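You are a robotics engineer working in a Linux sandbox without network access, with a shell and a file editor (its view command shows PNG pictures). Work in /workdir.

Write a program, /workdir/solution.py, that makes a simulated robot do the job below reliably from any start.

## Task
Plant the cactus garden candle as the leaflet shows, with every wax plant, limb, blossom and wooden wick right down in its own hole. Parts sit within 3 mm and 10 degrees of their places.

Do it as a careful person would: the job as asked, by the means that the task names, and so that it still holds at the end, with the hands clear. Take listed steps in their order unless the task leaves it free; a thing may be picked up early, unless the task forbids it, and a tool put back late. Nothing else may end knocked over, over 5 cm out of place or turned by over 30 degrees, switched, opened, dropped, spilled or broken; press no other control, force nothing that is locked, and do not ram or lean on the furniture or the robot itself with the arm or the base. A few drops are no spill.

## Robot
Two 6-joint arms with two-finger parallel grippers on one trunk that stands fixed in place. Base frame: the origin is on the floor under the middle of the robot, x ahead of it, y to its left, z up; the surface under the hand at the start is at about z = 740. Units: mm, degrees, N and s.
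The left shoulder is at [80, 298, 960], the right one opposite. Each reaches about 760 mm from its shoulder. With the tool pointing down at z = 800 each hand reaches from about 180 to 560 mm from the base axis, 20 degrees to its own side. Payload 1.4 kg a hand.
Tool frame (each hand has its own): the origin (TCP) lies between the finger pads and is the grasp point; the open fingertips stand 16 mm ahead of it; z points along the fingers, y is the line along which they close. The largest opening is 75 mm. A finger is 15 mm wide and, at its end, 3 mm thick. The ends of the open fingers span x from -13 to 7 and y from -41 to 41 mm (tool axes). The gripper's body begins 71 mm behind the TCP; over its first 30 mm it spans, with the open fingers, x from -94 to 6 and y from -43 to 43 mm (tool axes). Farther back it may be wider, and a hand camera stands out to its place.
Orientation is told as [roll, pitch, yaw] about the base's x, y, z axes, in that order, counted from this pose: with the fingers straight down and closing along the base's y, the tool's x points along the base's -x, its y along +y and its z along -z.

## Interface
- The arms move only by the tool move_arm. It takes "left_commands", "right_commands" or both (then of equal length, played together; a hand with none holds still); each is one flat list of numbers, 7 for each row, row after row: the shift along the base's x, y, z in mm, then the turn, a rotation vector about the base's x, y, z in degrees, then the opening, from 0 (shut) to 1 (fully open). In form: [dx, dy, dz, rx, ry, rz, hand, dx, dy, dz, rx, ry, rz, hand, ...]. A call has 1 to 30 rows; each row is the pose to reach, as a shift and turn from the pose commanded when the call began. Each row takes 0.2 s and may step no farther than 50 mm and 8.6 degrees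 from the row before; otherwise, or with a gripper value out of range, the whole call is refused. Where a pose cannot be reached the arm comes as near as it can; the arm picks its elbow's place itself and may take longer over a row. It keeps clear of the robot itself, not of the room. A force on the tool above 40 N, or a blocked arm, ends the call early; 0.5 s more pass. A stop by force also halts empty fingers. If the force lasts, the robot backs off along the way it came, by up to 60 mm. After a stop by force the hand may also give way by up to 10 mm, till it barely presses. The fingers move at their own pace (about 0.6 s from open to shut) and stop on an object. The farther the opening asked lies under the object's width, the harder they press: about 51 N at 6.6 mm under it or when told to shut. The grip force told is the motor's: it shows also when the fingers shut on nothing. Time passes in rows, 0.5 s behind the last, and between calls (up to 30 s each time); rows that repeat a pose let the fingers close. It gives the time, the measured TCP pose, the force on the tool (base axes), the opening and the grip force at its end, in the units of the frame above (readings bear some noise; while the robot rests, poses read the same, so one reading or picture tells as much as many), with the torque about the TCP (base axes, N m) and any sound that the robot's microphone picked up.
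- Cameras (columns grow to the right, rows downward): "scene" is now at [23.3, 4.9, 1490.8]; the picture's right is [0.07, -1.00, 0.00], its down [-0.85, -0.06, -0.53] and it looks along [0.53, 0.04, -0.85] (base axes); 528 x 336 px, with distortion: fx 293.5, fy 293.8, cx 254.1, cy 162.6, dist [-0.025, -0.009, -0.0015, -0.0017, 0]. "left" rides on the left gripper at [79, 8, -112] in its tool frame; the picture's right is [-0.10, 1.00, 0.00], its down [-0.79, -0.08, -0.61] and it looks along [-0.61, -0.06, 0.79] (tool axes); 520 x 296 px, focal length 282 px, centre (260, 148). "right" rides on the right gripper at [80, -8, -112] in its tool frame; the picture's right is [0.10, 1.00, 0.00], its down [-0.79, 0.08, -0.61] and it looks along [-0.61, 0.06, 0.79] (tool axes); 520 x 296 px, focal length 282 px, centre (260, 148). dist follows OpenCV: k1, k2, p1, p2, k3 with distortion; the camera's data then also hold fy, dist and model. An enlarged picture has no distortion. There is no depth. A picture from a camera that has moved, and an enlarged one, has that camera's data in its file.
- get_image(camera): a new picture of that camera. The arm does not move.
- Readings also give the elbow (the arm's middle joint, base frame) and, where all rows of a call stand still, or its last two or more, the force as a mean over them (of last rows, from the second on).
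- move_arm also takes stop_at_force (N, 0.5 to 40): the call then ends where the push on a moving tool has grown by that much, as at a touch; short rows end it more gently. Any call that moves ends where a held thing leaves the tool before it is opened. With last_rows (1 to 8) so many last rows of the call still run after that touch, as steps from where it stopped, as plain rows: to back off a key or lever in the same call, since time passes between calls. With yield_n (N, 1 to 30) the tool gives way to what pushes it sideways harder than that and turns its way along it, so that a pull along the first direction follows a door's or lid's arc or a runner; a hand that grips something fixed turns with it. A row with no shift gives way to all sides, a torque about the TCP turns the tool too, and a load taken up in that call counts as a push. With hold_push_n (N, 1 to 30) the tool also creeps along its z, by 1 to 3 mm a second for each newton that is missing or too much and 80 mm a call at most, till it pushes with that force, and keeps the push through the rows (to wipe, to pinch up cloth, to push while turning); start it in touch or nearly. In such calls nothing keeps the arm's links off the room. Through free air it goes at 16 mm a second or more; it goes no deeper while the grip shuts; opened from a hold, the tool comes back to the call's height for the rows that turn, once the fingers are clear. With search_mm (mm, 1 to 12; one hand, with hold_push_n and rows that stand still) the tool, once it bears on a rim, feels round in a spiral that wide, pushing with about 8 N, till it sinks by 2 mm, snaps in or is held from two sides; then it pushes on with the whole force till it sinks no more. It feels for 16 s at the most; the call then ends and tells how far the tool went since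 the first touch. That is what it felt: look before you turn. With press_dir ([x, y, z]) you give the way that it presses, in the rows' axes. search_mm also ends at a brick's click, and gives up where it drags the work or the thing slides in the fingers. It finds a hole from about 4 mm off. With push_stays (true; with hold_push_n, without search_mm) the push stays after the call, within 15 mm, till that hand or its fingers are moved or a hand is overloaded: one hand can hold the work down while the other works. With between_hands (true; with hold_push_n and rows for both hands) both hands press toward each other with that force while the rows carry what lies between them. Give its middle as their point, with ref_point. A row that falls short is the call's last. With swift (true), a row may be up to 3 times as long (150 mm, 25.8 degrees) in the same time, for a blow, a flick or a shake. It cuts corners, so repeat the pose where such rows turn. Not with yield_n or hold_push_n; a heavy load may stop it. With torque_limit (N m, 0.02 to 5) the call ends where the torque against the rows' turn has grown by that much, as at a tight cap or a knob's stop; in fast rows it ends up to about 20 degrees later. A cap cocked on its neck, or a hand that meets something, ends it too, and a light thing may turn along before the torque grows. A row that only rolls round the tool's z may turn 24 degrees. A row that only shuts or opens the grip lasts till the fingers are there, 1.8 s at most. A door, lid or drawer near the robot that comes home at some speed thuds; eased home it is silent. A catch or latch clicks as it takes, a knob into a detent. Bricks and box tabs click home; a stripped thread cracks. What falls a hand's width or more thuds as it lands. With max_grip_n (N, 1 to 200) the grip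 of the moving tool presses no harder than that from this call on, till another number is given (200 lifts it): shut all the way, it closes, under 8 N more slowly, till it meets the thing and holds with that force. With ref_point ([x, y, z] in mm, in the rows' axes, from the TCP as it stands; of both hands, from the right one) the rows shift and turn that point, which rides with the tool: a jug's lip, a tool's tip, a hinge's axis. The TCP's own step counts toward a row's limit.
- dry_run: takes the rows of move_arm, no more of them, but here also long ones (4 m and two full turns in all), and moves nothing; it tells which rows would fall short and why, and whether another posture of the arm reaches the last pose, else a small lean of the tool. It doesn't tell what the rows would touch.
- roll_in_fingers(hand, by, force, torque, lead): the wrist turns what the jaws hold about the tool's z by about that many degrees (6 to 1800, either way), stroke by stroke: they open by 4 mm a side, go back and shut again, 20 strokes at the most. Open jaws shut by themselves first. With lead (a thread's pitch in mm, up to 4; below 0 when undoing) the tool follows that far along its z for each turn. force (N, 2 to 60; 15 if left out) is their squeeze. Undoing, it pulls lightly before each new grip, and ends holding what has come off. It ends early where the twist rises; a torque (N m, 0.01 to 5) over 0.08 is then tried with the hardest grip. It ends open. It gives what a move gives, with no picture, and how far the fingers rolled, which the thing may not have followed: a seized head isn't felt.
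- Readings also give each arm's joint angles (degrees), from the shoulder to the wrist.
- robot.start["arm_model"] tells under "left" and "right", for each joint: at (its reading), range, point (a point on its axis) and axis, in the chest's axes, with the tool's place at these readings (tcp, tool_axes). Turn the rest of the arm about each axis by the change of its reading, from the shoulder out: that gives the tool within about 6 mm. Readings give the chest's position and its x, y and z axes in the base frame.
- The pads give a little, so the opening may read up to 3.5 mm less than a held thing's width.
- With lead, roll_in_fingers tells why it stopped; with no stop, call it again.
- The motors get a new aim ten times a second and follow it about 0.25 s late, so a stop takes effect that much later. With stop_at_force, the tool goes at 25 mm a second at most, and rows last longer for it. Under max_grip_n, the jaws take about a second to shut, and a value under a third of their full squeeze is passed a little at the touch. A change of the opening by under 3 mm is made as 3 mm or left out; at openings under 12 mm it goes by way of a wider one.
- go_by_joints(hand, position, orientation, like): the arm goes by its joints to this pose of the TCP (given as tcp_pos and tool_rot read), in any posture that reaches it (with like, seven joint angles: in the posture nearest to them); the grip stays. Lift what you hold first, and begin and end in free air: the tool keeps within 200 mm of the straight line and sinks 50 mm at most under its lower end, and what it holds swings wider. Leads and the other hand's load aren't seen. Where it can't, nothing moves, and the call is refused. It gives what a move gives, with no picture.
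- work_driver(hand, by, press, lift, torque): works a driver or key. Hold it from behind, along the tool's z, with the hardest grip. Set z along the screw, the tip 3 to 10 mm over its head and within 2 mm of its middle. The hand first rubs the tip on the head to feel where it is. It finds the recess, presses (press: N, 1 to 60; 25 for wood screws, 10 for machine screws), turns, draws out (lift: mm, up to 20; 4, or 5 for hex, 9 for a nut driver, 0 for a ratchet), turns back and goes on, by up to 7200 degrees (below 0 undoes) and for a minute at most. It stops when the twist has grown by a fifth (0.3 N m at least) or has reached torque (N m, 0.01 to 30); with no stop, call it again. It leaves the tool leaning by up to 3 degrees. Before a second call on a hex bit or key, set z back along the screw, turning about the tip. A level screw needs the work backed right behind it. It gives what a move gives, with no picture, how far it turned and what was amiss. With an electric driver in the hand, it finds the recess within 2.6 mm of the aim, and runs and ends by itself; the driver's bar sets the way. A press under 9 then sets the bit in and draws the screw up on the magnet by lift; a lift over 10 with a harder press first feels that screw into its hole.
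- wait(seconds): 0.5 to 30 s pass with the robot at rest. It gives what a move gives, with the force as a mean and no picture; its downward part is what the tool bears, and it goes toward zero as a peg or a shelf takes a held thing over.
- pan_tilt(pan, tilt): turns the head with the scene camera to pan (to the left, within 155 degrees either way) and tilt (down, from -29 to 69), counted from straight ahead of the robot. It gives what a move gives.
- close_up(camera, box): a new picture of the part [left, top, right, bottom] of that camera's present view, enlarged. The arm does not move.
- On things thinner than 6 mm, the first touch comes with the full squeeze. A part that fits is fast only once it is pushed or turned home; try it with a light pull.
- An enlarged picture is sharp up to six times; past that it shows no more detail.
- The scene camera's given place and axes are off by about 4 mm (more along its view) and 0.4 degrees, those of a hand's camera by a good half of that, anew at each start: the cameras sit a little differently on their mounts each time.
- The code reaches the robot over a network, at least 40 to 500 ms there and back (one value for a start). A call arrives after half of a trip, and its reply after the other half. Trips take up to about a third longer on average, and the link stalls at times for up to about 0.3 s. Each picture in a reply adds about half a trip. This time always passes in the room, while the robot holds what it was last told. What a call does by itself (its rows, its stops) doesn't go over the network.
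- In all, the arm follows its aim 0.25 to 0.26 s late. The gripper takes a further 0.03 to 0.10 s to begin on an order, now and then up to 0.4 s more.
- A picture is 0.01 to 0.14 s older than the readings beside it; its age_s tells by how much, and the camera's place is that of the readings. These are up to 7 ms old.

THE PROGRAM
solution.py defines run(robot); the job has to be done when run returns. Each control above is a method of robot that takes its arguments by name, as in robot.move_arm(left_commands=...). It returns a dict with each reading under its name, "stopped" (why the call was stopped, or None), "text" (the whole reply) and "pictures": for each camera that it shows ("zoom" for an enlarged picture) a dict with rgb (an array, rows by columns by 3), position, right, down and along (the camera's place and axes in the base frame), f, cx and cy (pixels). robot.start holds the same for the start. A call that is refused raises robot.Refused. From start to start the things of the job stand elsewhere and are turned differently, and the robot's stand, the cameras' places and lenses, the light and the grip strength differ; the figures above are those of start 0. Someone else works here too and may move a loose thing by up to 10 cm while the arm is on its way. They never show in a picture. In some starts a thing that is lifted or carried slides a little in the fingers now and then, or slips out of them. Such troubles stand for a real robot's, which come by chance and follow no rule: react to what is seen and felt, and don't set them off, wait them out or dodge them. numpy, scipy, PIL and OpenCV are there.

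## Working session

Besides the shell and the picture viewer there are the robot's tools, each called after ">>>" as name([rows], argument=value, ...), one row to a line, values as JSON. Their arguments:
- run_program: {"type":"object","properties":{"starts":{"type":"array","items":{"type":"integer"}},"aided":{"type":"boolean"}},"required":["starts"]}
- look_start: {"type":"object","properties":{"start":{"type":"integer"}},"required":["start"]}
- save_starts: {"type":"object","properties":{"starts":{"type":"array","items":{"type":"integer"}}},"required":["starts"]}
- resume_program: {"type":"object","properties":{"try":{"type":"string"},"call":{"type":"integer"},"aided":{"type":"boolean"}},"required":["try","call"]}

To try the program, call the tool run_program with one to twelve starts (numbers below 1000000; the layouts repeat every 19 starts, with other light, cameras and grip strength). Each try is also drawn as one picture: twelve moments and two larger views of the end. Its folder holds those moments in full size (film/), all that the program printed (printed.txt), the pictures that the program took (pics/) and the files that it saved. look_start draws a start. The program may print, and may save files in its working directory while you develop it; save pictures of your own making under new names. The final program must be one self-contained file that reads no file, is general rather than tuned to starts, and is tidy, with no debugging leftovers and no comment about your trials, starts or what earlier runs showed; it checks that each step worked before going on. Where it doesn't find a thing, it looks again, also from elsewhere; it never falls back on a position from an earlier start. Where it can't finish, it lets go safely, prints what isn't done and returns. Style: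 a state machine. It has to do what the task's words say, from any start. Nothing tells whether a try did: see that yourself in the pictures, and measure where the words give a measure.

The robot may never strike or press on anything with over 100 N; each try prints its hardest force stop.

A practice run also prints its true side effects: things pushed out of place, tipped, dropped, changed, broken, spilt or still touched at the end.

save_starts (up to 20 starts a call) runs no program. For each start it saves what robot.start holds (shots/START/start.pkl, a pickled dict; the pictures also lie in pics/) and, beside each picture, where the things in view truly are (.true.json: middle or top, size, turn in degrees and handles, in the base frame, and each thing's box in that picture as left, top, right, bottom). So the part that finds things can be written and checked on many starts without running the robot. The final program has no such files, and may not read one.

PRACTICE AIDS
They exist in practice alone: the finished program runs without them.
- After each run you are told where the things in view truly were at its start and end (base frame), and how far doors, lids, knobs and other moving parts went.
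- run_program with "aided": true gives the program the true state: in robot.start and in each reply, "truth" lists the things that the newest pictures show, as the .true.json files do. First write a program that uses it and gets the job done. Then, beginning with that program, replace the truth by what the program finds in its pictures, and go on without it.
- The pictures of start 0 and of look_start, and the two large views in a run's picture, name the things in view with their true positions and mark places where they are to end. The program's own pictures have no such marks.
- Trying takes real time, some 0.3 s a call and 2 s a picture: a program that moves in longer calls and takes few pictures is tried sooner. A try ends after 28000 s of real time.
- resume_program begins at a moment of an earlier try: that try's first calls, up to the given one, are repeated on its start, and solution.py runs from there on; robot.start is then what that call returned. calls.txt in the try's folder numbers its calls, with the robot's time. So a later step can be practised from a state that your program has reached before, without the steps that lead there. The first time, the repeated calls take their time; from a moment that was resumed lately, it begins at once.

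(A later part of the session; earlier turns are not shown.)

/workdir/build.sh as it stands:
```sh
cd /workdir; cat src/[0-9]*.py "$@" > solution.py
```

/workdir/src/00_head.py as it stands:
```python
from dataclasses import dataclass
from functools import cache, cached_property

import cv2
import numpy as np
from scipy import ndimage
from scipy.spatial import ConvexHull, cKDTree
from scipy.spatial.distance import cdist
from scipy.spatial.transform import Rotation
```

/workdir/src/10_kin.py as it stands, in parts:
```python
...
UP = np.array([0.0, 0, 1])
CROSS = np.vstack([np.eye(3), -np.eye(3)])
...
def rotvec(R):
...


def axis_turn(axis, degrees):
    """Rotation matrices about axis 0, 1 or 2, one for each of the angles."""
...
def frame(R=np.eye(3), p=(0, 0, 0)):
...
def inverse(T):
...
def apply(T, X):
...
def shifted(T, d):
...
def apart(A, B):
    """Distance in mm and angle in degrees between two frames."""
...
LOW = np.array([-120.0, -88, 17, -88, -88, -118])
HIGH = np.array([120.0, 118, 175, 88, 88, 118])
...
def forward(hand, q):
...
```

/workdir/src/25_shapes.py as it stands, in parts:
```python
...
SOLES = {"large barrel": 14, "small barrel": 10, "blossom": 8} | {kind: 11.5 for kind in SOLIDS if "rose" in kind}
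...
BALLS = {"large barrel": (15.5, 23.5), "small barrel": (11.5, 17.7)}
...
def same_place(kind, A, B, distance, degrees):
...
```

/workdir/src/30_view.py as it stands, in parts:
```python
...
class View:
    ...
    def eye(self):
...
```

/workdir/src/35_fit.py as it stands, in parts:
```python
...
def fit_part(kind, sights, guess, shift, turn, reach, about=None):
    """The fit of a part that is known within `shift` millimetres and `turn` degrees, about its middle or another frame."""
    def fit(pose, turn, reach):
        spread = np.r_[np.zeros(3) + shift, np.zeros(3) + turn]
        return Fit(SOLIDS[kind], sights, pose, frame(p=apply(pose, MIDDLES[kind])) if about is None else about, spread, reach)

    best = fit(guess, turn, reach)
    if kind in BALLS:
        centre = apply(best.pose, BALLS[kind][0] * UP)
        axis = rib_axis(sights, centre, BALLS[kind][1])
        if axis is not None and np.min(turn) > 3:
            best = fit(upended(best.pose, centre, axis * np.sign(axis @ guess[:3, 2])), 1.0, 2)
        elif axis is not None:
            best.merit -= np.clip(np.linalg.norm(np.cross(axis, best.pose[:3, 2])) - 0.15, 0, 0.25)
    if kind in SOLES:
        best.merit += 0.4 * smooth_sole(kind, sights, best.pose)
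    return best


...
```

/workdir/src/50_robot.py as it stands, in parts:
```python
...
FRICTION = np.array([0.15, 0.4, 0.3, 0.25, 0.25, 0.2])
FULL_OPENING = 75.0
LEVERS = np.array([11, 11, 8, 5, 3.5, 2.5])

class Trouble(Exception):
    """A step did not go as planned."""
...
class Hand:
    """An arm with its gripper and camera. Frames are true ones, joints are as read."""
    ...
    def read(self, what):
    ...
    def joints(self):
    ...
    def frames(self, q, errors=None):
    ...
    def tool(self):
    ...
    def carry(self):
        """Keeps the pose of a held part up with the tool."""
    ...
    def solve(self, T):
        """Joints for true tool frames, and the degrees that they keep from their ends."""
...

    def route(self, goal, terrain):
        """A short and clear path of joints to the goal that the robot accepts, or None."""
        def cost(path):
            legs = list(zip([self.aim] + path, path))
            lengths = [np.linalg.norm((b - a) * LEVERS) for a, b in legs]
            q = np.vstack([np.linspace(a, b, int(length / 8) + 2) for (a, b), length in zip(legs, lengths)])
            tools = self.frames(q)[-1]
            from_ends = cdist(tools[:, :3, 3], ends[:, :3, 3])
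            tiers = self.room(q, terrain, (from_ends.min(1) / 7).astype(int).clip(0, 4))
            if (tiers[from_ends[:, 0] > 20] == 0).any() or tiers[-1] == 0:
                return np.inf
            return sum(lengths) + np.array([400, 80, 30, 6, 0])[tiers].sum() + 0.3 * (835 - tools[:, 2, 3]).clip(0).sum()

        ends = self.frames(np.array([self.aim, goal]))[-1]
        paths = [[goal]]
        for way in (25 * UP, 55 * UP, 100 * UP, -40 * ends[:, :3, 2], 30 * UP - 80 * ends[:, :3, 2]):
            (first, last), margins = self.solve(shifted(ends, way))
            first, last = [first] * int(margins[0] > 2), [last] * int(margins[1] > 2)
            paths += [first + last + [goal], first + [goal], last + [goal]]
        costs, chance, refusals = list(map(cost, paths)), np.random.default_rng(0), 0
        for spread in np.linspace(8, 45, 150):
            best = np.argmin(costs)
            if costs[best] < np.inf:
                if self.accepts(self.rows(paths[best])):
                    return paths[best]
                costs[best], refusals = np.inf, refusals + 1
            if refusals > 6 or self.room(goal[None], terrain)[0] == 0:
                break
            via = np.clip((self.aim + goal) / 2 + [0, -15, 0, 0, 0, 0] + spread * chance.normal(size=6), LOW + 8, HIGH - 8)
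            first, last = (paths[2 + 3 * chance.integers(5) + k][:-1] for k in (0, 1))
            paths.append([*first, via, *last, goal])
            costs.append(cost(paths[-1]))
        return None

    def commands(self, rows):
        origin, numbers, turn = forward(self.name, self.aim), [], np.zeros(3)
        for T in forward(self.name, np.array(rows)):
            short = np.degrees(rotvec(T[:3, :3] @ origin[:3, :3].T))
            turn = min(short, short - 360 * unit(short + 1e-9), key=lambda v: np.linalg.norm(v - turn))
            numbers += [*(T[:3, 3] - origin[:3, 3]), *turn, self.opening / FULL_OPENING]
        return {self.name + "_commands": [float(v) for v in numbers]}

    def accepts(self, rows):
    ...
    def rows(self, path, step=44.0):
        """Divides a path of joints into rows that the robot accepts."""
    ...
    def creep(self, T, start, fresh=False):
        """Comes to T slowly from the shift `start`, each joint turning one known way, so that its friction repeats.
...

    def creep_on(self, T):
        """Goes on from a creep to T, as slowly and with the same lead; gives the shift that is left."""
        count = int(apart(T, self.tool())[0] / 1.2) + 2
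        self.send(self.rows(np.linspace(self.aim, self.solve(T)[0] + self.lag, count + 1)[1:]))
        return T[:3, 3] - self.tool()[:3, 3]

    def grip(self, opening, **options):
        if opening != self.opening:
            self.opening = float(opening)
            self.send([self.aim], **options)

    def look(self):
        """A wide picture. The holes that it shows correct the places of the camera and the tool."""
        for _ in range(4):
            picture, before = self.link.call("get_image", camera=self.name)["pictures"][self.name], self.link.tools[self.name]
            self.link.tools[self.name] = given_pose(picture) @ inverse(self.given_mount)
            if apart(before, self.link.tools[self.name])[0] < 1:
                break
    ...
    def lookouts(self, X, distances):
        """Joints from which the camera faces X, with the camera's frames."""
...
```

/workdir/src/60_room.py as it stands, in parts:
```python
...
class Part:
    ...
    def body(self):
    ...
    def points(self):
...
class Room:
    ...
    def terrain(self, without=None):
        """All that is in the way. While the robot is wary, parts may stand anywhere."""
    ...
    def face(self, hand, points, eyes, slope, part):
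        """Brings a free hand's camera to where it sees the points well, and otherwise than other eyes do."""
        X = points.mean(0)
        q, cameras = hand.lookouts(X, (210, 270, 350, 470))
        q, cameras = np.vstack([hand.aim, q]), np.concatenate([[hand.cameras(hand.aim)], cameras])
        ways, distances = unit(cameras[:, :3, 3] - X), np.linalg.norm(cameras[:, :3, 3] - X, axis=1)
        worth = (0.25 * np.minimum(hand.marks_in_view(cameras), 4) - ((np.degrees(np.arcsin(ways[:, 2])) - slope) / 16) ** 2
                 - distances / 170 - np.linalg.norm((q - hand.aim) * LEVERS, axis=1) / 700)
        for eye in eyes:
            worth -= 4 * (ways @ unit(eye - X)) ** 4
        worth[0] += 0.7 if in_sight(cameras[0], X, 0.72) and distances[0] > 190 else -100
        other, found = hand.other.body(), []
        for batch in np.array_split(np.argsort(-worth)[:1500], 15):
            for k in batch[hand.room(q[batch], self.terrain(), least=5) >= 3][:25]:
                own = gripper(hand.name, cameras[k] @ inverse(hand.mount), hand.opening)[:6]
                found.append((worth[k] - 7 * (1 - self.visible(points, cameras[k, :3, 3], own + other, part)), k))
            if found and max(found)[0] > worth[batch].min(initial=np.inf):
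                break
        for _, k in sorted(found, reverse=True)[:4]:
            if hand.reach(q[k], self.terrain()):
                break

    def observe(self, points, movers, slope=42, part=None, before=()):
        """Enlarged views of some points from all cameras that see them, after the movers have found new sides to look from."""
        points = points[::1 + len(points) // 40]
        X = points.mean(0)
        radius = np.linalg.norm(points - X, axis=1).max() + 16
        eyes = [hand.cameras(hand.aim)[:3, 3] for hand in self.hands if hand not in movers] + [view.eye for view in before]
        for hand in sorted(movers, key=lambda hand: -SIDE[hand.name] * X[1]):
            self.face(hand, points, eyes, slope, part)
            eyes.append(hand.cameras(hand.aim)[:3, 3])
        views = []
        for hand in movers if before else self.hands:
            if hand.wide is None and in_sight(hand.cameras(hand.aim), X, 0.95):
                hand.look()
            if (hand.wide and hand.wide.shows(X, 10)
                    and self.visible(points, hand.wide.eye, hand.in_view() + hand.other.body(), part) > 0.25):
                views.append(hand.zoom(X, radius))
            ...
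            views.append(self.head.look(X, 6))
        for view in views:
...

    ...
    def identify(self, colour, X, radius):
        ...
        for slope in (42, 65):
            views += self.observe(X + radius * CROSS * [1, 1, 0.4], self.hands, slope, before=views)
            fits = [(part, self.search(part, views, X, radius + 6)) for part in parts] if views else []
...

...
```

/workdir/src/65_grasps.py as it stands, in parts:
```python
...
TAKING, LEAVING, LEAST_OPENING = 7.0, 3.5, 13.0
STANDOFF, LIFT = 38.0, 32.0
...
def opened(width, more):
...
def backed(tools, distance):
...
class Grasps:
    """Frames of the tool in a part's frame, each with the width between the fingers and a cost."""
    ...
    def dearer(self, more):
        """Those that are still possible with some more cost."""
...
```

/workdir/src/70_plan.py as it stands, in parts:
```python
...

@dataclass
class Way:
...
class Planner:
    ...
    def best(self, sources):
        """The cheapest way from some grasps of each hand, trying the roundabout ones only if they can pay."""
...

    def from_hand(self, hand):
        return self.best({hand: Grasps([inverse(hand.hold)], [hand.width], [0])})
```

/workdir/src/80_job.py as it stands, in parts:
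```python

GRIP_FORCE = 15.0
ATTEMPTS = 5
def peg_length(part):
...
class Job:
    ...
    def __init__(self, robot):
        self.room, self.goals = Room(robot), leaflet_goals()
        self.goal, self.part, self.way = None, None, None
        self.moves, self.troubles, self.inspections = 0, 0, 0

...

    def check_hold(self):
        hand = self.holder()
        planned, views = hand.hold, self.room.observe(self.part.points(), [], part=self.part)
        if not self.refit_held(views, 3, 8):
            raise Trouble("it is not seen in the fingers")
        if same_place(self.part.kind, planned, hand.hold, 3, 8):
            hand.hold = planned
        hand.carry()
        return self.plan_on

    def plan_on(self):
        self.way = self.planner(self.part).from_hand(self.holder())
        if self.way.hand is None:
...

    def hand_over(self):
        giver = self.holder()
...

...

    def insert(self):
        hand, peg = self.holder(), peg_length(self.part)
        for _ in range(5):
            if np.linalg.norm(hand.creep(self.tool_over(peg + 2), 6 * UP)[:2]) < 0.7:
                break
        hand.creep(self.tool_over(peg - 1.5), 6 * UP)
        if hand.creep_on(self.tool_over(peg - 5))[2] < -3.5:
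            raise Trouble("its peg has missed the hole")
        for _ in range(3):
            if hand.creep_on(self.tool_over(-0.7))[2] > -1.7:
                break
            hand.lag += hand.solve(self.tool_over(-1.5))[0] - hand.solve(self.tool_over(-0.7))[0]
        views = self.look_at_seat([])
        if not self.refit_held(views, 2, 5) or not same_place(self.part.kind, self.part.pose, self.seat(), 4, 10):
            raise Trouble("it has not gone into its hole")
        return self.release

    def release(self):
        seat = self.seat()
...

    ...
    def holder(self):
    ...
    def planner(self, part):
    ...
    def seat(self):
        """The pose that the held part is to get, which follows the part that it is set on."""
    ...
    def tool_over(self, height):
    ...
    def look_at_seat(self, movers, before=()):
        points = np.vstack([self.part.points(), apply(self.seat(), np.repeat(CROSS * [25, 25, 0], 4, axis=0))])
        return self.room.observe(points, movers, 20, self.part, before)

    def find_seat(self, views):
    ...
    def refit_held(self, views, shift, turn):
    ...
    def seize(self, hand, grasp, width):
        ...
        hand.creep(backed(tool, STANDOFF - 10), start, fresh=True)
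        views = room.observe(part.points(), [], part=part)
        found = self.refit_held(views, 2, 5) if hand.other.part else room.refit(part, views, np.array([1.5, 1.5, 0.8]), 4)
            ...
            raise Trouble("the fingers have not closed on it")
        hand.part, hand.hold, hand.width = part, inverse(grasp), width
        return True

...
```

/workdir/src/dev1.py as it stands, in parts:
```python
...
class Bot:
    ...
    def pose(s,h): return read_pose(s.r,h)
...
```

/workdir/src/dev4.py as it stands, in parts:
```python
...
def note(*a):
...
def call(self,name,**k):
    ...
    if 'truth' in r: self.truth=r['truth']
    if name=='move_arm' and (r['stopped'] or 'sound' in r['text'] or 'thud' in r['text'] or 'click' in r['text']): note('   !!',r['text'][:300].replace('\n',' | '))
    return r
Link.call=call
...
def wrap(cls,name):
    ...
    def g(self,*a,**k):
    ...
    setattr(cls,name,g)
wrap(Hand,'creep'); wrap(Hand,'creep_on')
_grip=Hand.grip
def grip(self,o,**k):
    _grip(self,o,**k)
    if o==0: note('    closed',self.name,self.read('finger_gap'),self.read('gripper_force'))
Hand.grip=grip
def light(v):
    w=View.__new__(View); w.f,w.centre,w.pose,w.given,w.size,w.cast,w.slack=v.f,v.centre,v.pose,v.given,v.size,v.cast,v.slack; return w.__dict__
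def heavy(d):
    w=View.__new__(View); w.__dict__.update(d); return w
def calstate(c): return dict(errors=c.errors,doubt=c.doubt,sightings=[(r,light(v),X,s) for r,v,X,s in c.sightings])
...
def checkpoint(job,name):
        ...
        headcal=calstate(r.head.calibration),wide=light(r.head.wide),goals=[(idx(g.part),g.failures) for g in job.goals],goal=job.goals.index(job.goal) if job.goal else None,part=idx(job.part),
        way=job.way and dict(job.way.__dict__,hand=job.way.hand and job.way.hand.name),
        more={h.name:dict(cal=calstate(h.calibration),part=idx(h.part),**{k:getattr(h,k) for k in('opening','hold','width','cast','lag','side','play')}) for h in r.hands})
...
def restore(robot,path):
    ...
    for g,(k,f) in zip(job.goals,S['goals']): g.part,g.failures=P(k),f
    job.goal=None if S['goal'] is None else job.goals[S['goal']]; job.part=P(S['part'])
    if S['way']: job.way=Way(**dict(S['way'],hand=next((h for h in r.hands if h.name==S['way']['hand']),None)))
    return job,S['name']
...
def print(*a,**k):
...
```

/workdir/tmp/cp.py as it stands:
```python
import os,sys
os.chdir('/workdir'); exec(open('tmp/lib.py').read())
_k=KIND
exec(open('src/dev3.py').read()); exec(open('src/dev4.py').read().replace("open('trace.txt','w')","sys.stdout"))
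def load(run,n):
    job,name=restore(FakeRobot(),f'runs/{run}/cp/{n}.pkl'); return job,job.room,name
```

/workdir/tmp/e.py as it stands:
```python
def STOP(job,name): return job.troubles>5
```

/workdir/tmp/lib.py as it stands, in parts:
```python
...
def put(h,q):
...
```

```bash
cd /workdir; python3 - <<'EOF'
p='src/50_robot.py'; s=open(p).read()
a=s.index('    def route(self, goal, terrain):'); b=s.index('    def commands(self, rows):')
s=s[:a]+'''    def route(self, goal, terrain):
        """A short and clear path of joints to the goal that the robot accepts, or None.

        It leads through stations: first a few over and behind its ends, then ever more that are strewn about.
        """
        def cost(a, b):
            length = np.linalg.norm((b - a) * LEVERS)
            q = np.linspace(a, b, int(length / 8) + 2)
            places = self.frames(q)[-1][:, :3, 3]
            from_ends = cdist(places, ends[:, :3, 3])
            tiers = self.room(q, terrain, (from_ends.min(1) / 7).astype(int).clip(0, 4))
            if (tiers[from_ends[:, 0] > 20] == 0).any():
                return np.inf
            return 25 + length + np.array([400, 80, 30, 6, 0])[tiers].sum() + 0.3 * (835 - places[:, 2]).clip(0).sum()

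        if self.room(goal[None], terrain)[0] == 0:
            return None
        ends, chance = self.frames(np.array([self.aim, goal]))[-1], np.random.default_rng(0)
        ways = (25 * UP, 55 * UP, 100 * UP, -40 * ends[:, :3, 2], 30 * UP - 80 * ends[:, :3, 2])
        q, margin = self.solve(np.concatenate([shifted(ends, way) for way in ways]))
        stations, known, refusals = np.vstack([self.aim, goal, q[margin > 2]]), {}, 0
        for count in (0, 150, 500):
            if count:
                spreads = chance.uniform(5, 50, (count, 1)) * [0.8, 0.6, 0.6, 1, 1, 1]
                q = np.clip(self.aim + chance.random((count, 1)).round(1) * (goal - self.aim)
                            + spreads * chance.normal(size=(count, 6)), LOW + 8, HIGH - 8)
                stations = np.vstack([stations, q[self.room(q, terrain, 4) > 1]])
            costs = 25 + cdist(stations * LEVERS, stations * LEVERS)
            far = costs > np.sort(costs, axis=1)[:, :13][:, -1:]
            costs[far & far.T] = np.inf
            for (i, j), value in known.items():
                costs[i, j] = value
            while len(known) < 150 + count and refusals < 8:
                before, path = dijkstra(costs, indices=0, return_predecessors=True)[1], [1]
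                while path[0] > 0:
                    path.insert(0, before[path[0]])
                if path[0] < 0:
                    break
                legs = list(zip(path, path[1:]))
                new = [leg for leg in legs if leg not in known]
                if not new and self.accepts(self.rows(stations[path[1:]])):
                    return list(stations[path[1:]])
                refusals += not new
                leg = (new or [max(legs, key=known.get)])[-1]
                costs[leg] = known[leg] = cost(*stations[list(leg)]) if new else np.inf
        return None

'''+s[b:]
open(p,'w').write(s)
p='src/00_head.py'; s=open(p).read()
s=s.replace("from scipy.spatial import","from scipy.sparse.csgraph import dijkstra\nfrom scipy.spatial import")
open(p,'w').write(s)
EOF
cat > tmp/q.py <<'EOF'
exec(open('tmp/cp.py').read())
job,room,name=load('027_start9',326); w=job.way; g=job.holder(); t=g.other
ter=room.terrain()
t0=time.process_time(); print(np.array(g.route(w.meeting,ter)),time.process_time()-t0)
put(g,w.meeting); t.opening=opened(w.next_width,TAKING)
q,m=t.solve(backed(job.part.pose@w.next_grasp,STANDOFF))
t0=time.process_time(); print(t.aim,np.array(t.route(q,ter)),time.process_time()-t0)
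job,room,name=load('027_start9',312); h=room.hands[0]; rng=np.random.default_rng(0); ter=room.terrain()
Q=h.lookouts(np.array([0,100,790.]),(210,270))[0]; Q=Q[h.room(Q,ter,least=5)>=3]; 
for k in range(12):
    q=Q[rng.integers(len(Q))]; t0=time.process_time(); r=h.route(q,ter); print(r and len(r),'%.2f'%(time.process_time()-t0),end='; '); put(h,q)
EOF
python3 tmp/q.py
```

```text
[[-20.58  25.94  91.35  55.53 -31.76 -36.76]] 0.04254600999999991
[-25. -45. 120.  70.   0.   0.] [[-19.08 -39.08 124.81  55.18  -5.76   1.19]
 [ -9.78 -33.83 124.5   43.55  -4.7   -9.32]
 [  1.4  -25.07 127.99  21.39  -5.71 -19.56]
 [ 20.67 -19.32 131.31  13.76 -15.32 -28.26]
 [ 34.66  -9.58 152.91  -8.38 -11.14 -12.64]
 [ 52.25  -1.04 142.77 -21.88 -29.93 -61.2 ]
 [ 60.36   7.87 153.33 -30.24 -19.36 -58.91]
 [ 68.69  11.91 151.18 -60.1  -25.88 -72.24]] 0.5329162699999999
1 0.03; 1 0.02; 1 0.02; 1 0.02; 1 0.02; 1 0.01; 1 0.01; 1 0.02; 1 0.02; 1 0.02; 1 0.02; 1 0.01; 
```

```bash
cd /workdir; python3 - <<'EOF'
p='src/50_robot.py'; s=open(p).read()
a=s.index('    def creep_on(self'); b=s.index('    def grip(self')
s=s[:a]+'''    def creep_on(self, T):
        """Goes on from a creep to T, as slowly and with the same lead."""
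        count = int(apart(T, self.tool())[0] / 1.2) + 2
        self.send(self.rows(np.linspace(self.aim, self.solve(T)[0] + self.lag, count + 1)[1:]))

    def press(self, T, at, force, sway=0.0):
        """Aims at T and presses down through the place `at`, which circles and turns to and fro by `sway` mm and degrees."""
        share = np.linspace(0, 1, 30 if sway else 5)
        swell, angle = sway * np.sqrt(np.sin(np.pi * share).clip(0)), 2 * np.pi * share
        turns = axis_turn(2, swell * np.sin(2 * angle))
        circle = swell[:, None] * np.c_[np.cos(3 * angle), np.sin(3 * angle), 0 * angle]
        q = self.solve(T)[0]
        levers = (apply(self.frames(q + np.eye(6))[-1] @ inverse(T), at)[:, 2] - at[2])
        rows = self.solve(frame(turns, at + circle - turns @ at) @ T)[0] - force * levers / STIFFNESS
        self.send(self.rows(rows + np.outer((1 - 5 * share).clip(0, 0.75), self.aim - rows[0])))

'''+s[b:]
s=s.replace('''FULL_OPENING = 75.0
''','''# The joints' stiffness in N mm for each square degree.
STIFFNESS = np.array([80, 80, 80, 20, 10, 10]) * 1000 * np.radians(1) ** 2
FULL_OPENING = 75.0
''')
open(p,'w').write(s)

p='src/35_fit.py'; s=open(p).read()
s=s.replace('''        if axis is not None and np.min(turn) > 3:''','''        if axis is not None and np.min(turn) > 7:''').replace("    if kind in BALLS:\n","    if kind in BALLS and about is None:\n").replace("    if kind in SOLES:\n","    if kind in SOLES and about is None:\n")
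open(p,'w').write(s)

p='src/60_room.py'; s=open(p).read()
s=s.replace('''    def observe(self, points, movers, slope=42, part=None, before=()):
        """Enlarged views of some points from all cameras that see them, after the movers have found new sides to look from."""''','''    def observe(self, points, part=None, movers=(), slope=42, focus=None, before=()):
        """Enlarged views of some points from the cameras that see them.

        The movers first find new sides from which they see the points, or at least a focus among them.
        """''')
s=s.replace("            self.face(hand, points, eyes, slope, part)\n","            self.face(hand, points if focus is None else focus, eyes, slope, part)\n")
s=s.replace("views += self.observe(X + radius * CROSS * [1, 1, 0.4], self.hands, slope, before=views)","views += self.observe(X + radius * CROSS * [1, 1, 0.4], None, self.hands, slope, before=views)")
s=s.replace("        other, found = hand.other.body(), []\n","        other, found = hand.other.body() + (part.body()[1:] if part else []), []\n")
open(p,'w').write(s)

p='src/70_plan.py'; s=open(p).read()
a=s.index('    def from_hand(self, hand):')
s=s[:a]+'''    def from_hand(self, hand, planned):
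        """The way on from the grasp as it is seen, or else as it was planned, if that is much the same."""
        near = same_place(self.part.kind, hand.hold, inverse(planned), 4, 8)
        grasps = Grasps([inverse(hand.hold), planned], [hand.width] * 2, [0, 3 if near else np.inf])
        return self.best({hand: grasps.dearer(0)})
'''
open(p,'w').write(s)

p='src/80_job.py'; s=open(p).read()
s=s.replace("observe(self.part.points(), [], part=self.part)","observe(self.part.points(), self.part)").replace("observe(part.points(), [], part=part)","observe(part.points(), part)")
a=s.index('    def check_hold'); b=s.index('    def hand_over')
s=s[:a]+'''    def check_hold(self):
        if not self.refit_held(self.room.observe(self.part.points(), self.part), 3, 7):
            raise Trouble("it is not seen in the fingers")
        return self.plan_on

    def plan_on(self):
        self.way = self.planner(self.part).from_hand(self.holder(), self.grasp)
        if self.way.hand is None:
            raise Trouble("it cannot be planted from this grasp")
        return self.hand_over if self.way.target is None else self.line_up

'''+s[b:]
s=s.replace("        hand.part, hand.hold, hand.width = part, inverse(grasp), width\n","        self.grasp = inverse(part.pose) @ tool\n        hand.part, hand.hold, hand.width = part, inverse(self.grasp), width\n        hand.carry()\n")
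s=s.replace("self.goal, self.part, self.way = None, None, None","self.goal, self.part, self.way, self.grasp = None, None, None, None")
a=s.index('    def insert'); b=s.index('    def release')
s=s[:a]+'''    def insert(self):
        hand, peg = self.holder(), peg_length(self.part)
        for _ in range(3):
            if np.linalg.norm(hand.creep(self.tool_over(peg + 4), 6 * UP)[:2]) < 0.9:
                break
        hand.creep_on(self.tool_over(0))
        for force, sway in ((1.5, 0), (2.5, 3), (4, 4.5), (5, 6)):
            hand.press(self.tool_over(0), self.seat()[:3, 3], force, sway)
            if self.part.pose[2, 3] < self.seat()[2, 3] + 1.5:
                break
        hand.press(self.tool_over(max(self.part.pose[2, 3] - self.seat()[2, 3], 0)), self.seat()[:3, 3], 0.5)
        views = self.look_at_seat([])
        if not self.refit_held(views, 2, 5) or not same_place(self.part.kind, self.part.pose, self.seat(), 4, 10):
            raise Trouble("it has not gone into its hole")
        return self.release

'''+s[b:]
s=s.replace('''        return self.room.observe(points, movers, 20, self.part, before)
''','''        peg = apply(self.part.pose, [(0, 0, -depth) for depth in (3, 5, 7, 9)])
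        return self.room.observe(points, self.part, movers, 15, np.vstack([peg, self.seat()[:3, 3] + UP]), before)
''')
s=s.replace("GRIP_FORCE = 15.0","GRIP_FORCE = 20.0")
open(p,'w').write(s)

p='src/dev4.py'; s=open(p).read()
s=s.replace("wrap(Hand,'creep'); wrap(Hand,'creep_on')","""wrap(Hand,'creep')
_press=Hand.press
def press(self,T,at,force,sway=0):
    _press(self,T,at,force,sway); note('    press',force,sway,'part at',(self.part.pose[:3,3]-at).round(1) if self.part else '','F',self.read('wrist_force'))
Hand.press=press
KLOG=[]
_send=Hand.send
def send(self,rows,**k):
    _send(self,rows,**k); KLOG.append((self.name,self.aim,self.joints(),self.read('wrist_force'),self.read('torque'))); pickle.dump(KLOG,open('k.pkl','wb'))
Hand.send=send""")
s=s.replace("r['text'][:300].replace('\\n',' | ')","r['stopped'],[l for l in r['text'].split('\\n') if 'sound' in l or 'thud' in l or 'click' in l]")
s=s.replace("        way=job.way and","        grasp=job.grasp,way=job.way and").replace("job.part=P(S['part'])\n","job.part=P(S['part']); job.grasp=S.get('grasp',S['way'] and S['way']['grasp'])\n")
open(p,'w').write(s)
EOF
sh build.sh src/dev3.py src/dev4.py tmp/e.py; python3 -c "import solution"; rm -f trace.txt; echo /workdir/runs/027_start9/cp/541.pkl > tmp/resume.txt; sed -n 539,543p runs/027_start9/calls.txt
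```

```text
539 837.3 s close_up
540 837.9 s close_up
541 838.5 s close_up
542 844.7 s move_arm
543 845.2 s dry_run
```

>>> resume_program(try="027_start9", call=541)

```text
start 9: the program crashed; ended at 942 s after 56 calls; force stops 0; side effects: garden wick2 is still touched; picture: runs/028_start9/film.png
truly, at the start (base frame, mm): large barrel cactus middle [553.0, 180.0, 777.0], turned -90.0 degrees; tall cactus trunk middle [471.0, 376.0, 762.0], turned -56.0 degrees; small barrel cactus middle [589.0, 263.0, 767.0], turned 167.0 degrees; large cactus pad middle [553.0, -220.0, 785.0], turned 0.0 degrees; cactus arm middle [557.0, -250.0, 769.0], turned 167.0 degrees; cactus arm middle [338.0, -392.0, 769.0], turned -11.0 degrees; small cactus pad middle [458.0, 175.0, 774.0], turned -90.0 degrees; small cactus pad middle [458.0, 250.0, 774.0], turned -90.0 degrees; pink blossom middle [411.0, 339.0, 760.0], turned -137.0 degrees; yellow blossom middle [498.0, -195.0, 760.0], turned 97.0 degrees; orange blossom middle [505.0, -289.0, 760.0], turned -120.0 degrees; purple rosette middle [404.0, -264.0, 763.0], turned -72.0 degrees; green rosette middle [301.0, 10.0, 762.0], turned 122.0 degrees; red rosette middle [315.0, 148.0, 763.0], turned -92.0 degrees; blue rosette middle [339.0, 64.0, 762.0], turned -47.0 degrees; white rosette middle [401.0, -208.0, 762.0], turned -94.0 degrees
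truly, at the end (base frame, mm): large barrel cactus middle [539.0, 78.0, 797.0], turned -47.0 degrees; tall cactus trunk middle [543.0, -15.0, 822.0], turned -90.0 degrees; small barrel cactus middle [589.0, 263.0, 767.0], turned 167.0 degrees; large cactus pad middle [543.0, -114.0, 805.0], turned -88.0 degrees; cactus arm middle [557.0, -250.0, 769.0], turned 167.0 degrees; cactus arm middle [338.0, -392.0, 769.0], turned -11.0 degrees; small cactus pad middle [458.0, 175.0, 774.0], turned -90.0 degrees; small cactus pad middle [458.0, 250.0, 774.0], turned -90.0 degrees; pink blossom middle [411.0, 339.0, 760.0], turned -137.0 degrees; yellow blossom middle [498.0, -195.0, 760.0], turned 97.0 degrees; orange blossom middle [505.0, -289.0, 760.0], turned -120.0 degrees; purple rosette middle [404.0, -264.0, 763.0], turned -72.0 degrees; green rosette middle [301.0, 10.0, 762.0], turned 122.0 degrees; red rosette middle [315.0, 148.0, 763.0], turned -92.0 degrees; blue rosette middle [339.0, 64.0, 762.0], turned -47.0 degrees; white rosette middle [406.0, -151.0, 762.0], turned 66.0 degrees
Traceback (most recent call last):
  File "solution.py", line 2357, in run
    drive(job,name,STOP)
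    ~~~~~^^^^^^^^^^^^^^^
  File "solution.py", line 2341, in drive
    if name in('choose','line_up','hand_over'): checkpoint(job,name)
                                                ~~~~~~~~~~^^^^^^^^^^
  File "solution.py", line 2318, in checkpoint
    headcal=calstate(r.head.calibration),wide=light(r.head.wide),goals=[(idx(g.part),g.failures) for g in job.goals],goal=job.goals.index(job.goal) if job.goal else None,part=idx(job.part),
                                                                                                                          ~~~~~~~~~~~~~~~^^^^^^^^^^
  File "<string>", line 16, in __eq__
ValueError: The truth value of an array with more than one element is ambiguous. Use a.any() or a.all()
```

```bash
cd /workdir; sed -i 's/^@dataclass$/@dataclass(eq=False)/' src/70_plan.py src/75_goals.py; cut -c1-200 runs/028_start9/trace.txt; cat > tmp/k.py <<'EOF'
exec(open('tmp/lib.py').read())
A=[];B=[]
for f in sys.argv[1:]:
  for name,c,r,F,tq in pickle.load(open(f'runs/{f}/k.pkl','rb')):
    T=forward(name,r); Ts=forward(name,r+0.01*np.eye(6))
    J=np.array([np.r_[(t[:3,3]-T[:3,3])/1000,rotvec(t[:3,:3]@T[:3,:3].T)]/np.radians(0.01) for t in Ts])
    A.append(np.radians(c-r)); B.append(J@np.r_[F,tq])
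A=np.array(A);B=np.array(B); print(len(A))
print('K',-(A*B).sum(0)/(A*A).sum(0),'corr',[round(np.corrcoef(A[:,i],B[:,i])[0,1],2) for i in range(6)])
print('K inv',-(B*B).sum(0)/(A*B).sum(0))
EOF
python3 tmp/k.py 028_start9
```

```text
choose @541 t837 cpu0 
pick @541 t837 cpu1 brown wick right cost 1.0 lean 37 w 12 at [-150. -275.  763.] tilt 1
    r creep [-1.3  0.6  0. ] gap  F [-2.3, 0.5, 1.0]
   refit#0 brown wick True agree 0.83 clash 0.00 spill 0.00 moved [ 0.7 -0.   0.3] [-0.4  0.6  0.5] r(0.4)[-0.   0.1]
    r creep [0.5 0.1 0.9] gap  F [-0.2, 0.9, 2.2]
    closed right 11.2 22.2
check_hold @550 t859 cpu1 
   refit#1 brown wick True agree 0.51 clash 0.00 spill 0.00 moved [0.5 0.3 0.3] [ 0.7 -1.3  0.3] r(0.4)[0. 0.]
plan_on @552 t859 cpu1 
line_up @552 t859 cpu1 cost 0.2 lean 37 to [  2.  55. 783.]
    r creep [-0.7  1.9  2.5] gap  F [-0.1, 0.6, 0.9]
   refit#2 brown wick True agree 0.49 clash 0.00 spill 0.00 moved [-2.4  0.1  0.9] [-0.1 -0.8  2.5] l(0.4)[-0.  0.] r(0.4)[ 0. -0.] l(0.4)[-0.  0.]
insert @563 t873 cpu1 
    r creep [ 1.3 -0.4 -0.6] gap  F [0.3, 1.2, 1.2]
    r creep [0.2 0.3 1.9] gap  F [0.9, 0.5, -0.1]
    press 1.5 0 part at [-0.6  0.5  2. ] F [0.6, -0.1, 0.5]
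    press 2.5 3 part at [-0.7  0.1  0. ] F [-1.6, -1.3, 2.7]
    press 0.5 0 part at [ 0.  -0.3  0.7] F [-0.5, 0.0, 1.6]
   refit#3 brown wick True agree 0.13 clash 0.00 spill 0.00 moved [ 1.1 -0.  -0.2] [-0.1 -1.1  0. ] l(0.4)[ 0. -0.] r(0.4)[ 0. -0.]
release @572 t896 cpu2 
   refit#4 brown wick True agree 0.90 clash 0.00 spill 0.00 moved [ 0.9  0.2 -0.2] [ 0.5 -0.3  1.8] l(0.4)[-0. -0.] r(0.4)[0. 0.]
take_stock @577 t903 cpu2 
choose @585 t918 cpu3 
pick @585 t918 cpu3 brown wick right cost 1.7 lean 37 w 12 at [-150. -350.  763.] tilt 0
    r creep [0.5 0.6 1.1] gap  F [-1.1, 0.0, 0.8]
   refit#5 brown wick True agree 0.67 clash 0.00 spill 0.00 moved [0.4 0.1 0.4] [ 0.5 -0.2  0.5] r(0.4)[0.  0.1] s(1.0)[0.2 0.2]
    r creep [ 1.  -0.3 -0.3] gap  F [-0.6, -0.7, 0.1]
    closed right 11.0 25.8
check_hold @595 t941 cpu3 
   refit#6 brown wick True agree 0.52 clash 0.00 spill 0.00 moved [ 0.2  0.1 -0.9] [-0.2 -0.9  0.4] r(0.4)[ 0. -0.]
plan_on @597 t941 cpu4 
26
K [  1.28  22.77  58.24 -13.19   4.36  -1.95] corr [np.float64(-0.05), np.float64(-0.31), np.float64(-0.59), np.float64(0.14), np.float64(-0.32), np.float64(0.27)]
K inv [1407.56  146.49  191.88 -413.52   53.66 -102.75]
```

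```bash
cd /workdir; echo 'def STOP(job,name): return job.troubles>8' > tmp/e.py; sh build.sh src/dev3.py src/dev4.py tmp/e.py; python3 -c "import solution"; rm -f trace.txt
```

```text
(no output)
```

>>> resume_program(try="027_start9", call=541)

```text
start 9: the program ran to its end; ended at 2308 s after 854 calls; force stops 0; side effects: garden white is still touched; picture: runs/029_start9/film.png
truly, at the start (base frame, mm): large barrel cactus middle [553.0, 180.0, 777.0], turned -90.0 degrees; tall cactus trunk middle [471.0, 376.0, 762.0], turned -56.0 degrees; small barrel cactus middle [589.0, 263.0, 767.0], turned 167.0 degrees; large cactus pad middle [553.0, -220.0, 785.0], turned 0.0 degrees; cactus arm middle [557.0, -250.0, 769.0], turned 167.0 degrees; cactus arm middle [338.0, -392.0, 769.0], turned -11.0 degrees; small cactus pad middle [458.0, 175.0, 774.0], turned -90.0 degrees; small cactus pad middle [458.0, 250.0, 774.0], turned -90.0 degrees; pink blossom middle [411.0, 339.0, 760.0], turned -137.0 degrees; yellow blossom middle [498.0, -195.0, 760.0], turned 97.0 degrees; orange blossom middle [505.0, -289.0, 760.0], turned -120.0 degrees; purple rosette middle [404.0, -264.0, 763.0], turned -72.0 degrees; green rosette middle [301.0, 10.0, 762.0], turned 122.0 degrees; red rosette middle [315.0, 148.0, 763.0], turned -92.0 degrees; blue rosette middle [339.0, 64.0, 762.0], turned -47.0 degrees; white rosette middle [401.0, -208.0, 762.0], turned -94.0 degrees
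truly, at the end (base frame, mm): large barrel cactus middle [539.0, 78.0, 797.0], turned -47.0 degrees; tall cactus trunk middle [543.0, -15.0, 822.0], turned -90.0 degrees; small barrel cactus middle [481.0, 0.0, 792.0], turned 147.0 degrees; large cactus pad middle [543.0, -114.0, 805.0], turned -88.0 degrees; cactus arm middle [557.0, -250.0, 769.0], turned 167.0 degrees; cactus arm middle [338.0, -392.0, 769.0], turned -11.0 degrees; yellow blossom middle [498.0, -195.0, 760.0], turned 97.0 degrees; orange blossom middle [505.0, -289.0, 760.0], turned -120.0 degrees; purple rosette middle [479.0, 92.0, 788.0], turned -34.0 degrees; green rosette middle [479.0, 48.0, 787.0], turned 103.0 degrees; red rosette middle [479.0, -48.0, 788.0], turned -58.0 degrees; blue rosette middle [479.0, -91.0, 787.0], turned -73.0 degrees; white rosette middle [359.0, -220.0, 776.0], turned -167.0 degrees; wooden wick middle [515.0, -68.0, 789.0], turned -91.0 degrees; beige work board middle [453.0, -20.0, 751.0], turned -90.0 degrees; concrete trough middle [513.0, -20.0, 767.0], turned -90.0 degrees
green plump rosette insert it has not gone into its hole @ 762
green plump rosette line_up it is not seen over its hole @ 780
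green plump rosette insert it has not gone into its hole @ 808
red rose insert it has not gone into its hole @ 895
white pale rosette insert it has not gone into its hole @ 1262
white pale rosette insert it has not gone into its hole @ 1298
white pale rosette insert it has not gone into its hole @ 1326
white pale rosette insert it has not gone into its hole @ 1361
white pale rosette insert it has not gone into its hole @ 1395
planted 10 missing ['white pale rosette', 'green arm', 'green arm', 'lime small pad', 'lime small pad', 'yellow blossom', 'pink blossom', 'orange blossom'] real 1455 cpu 70
```

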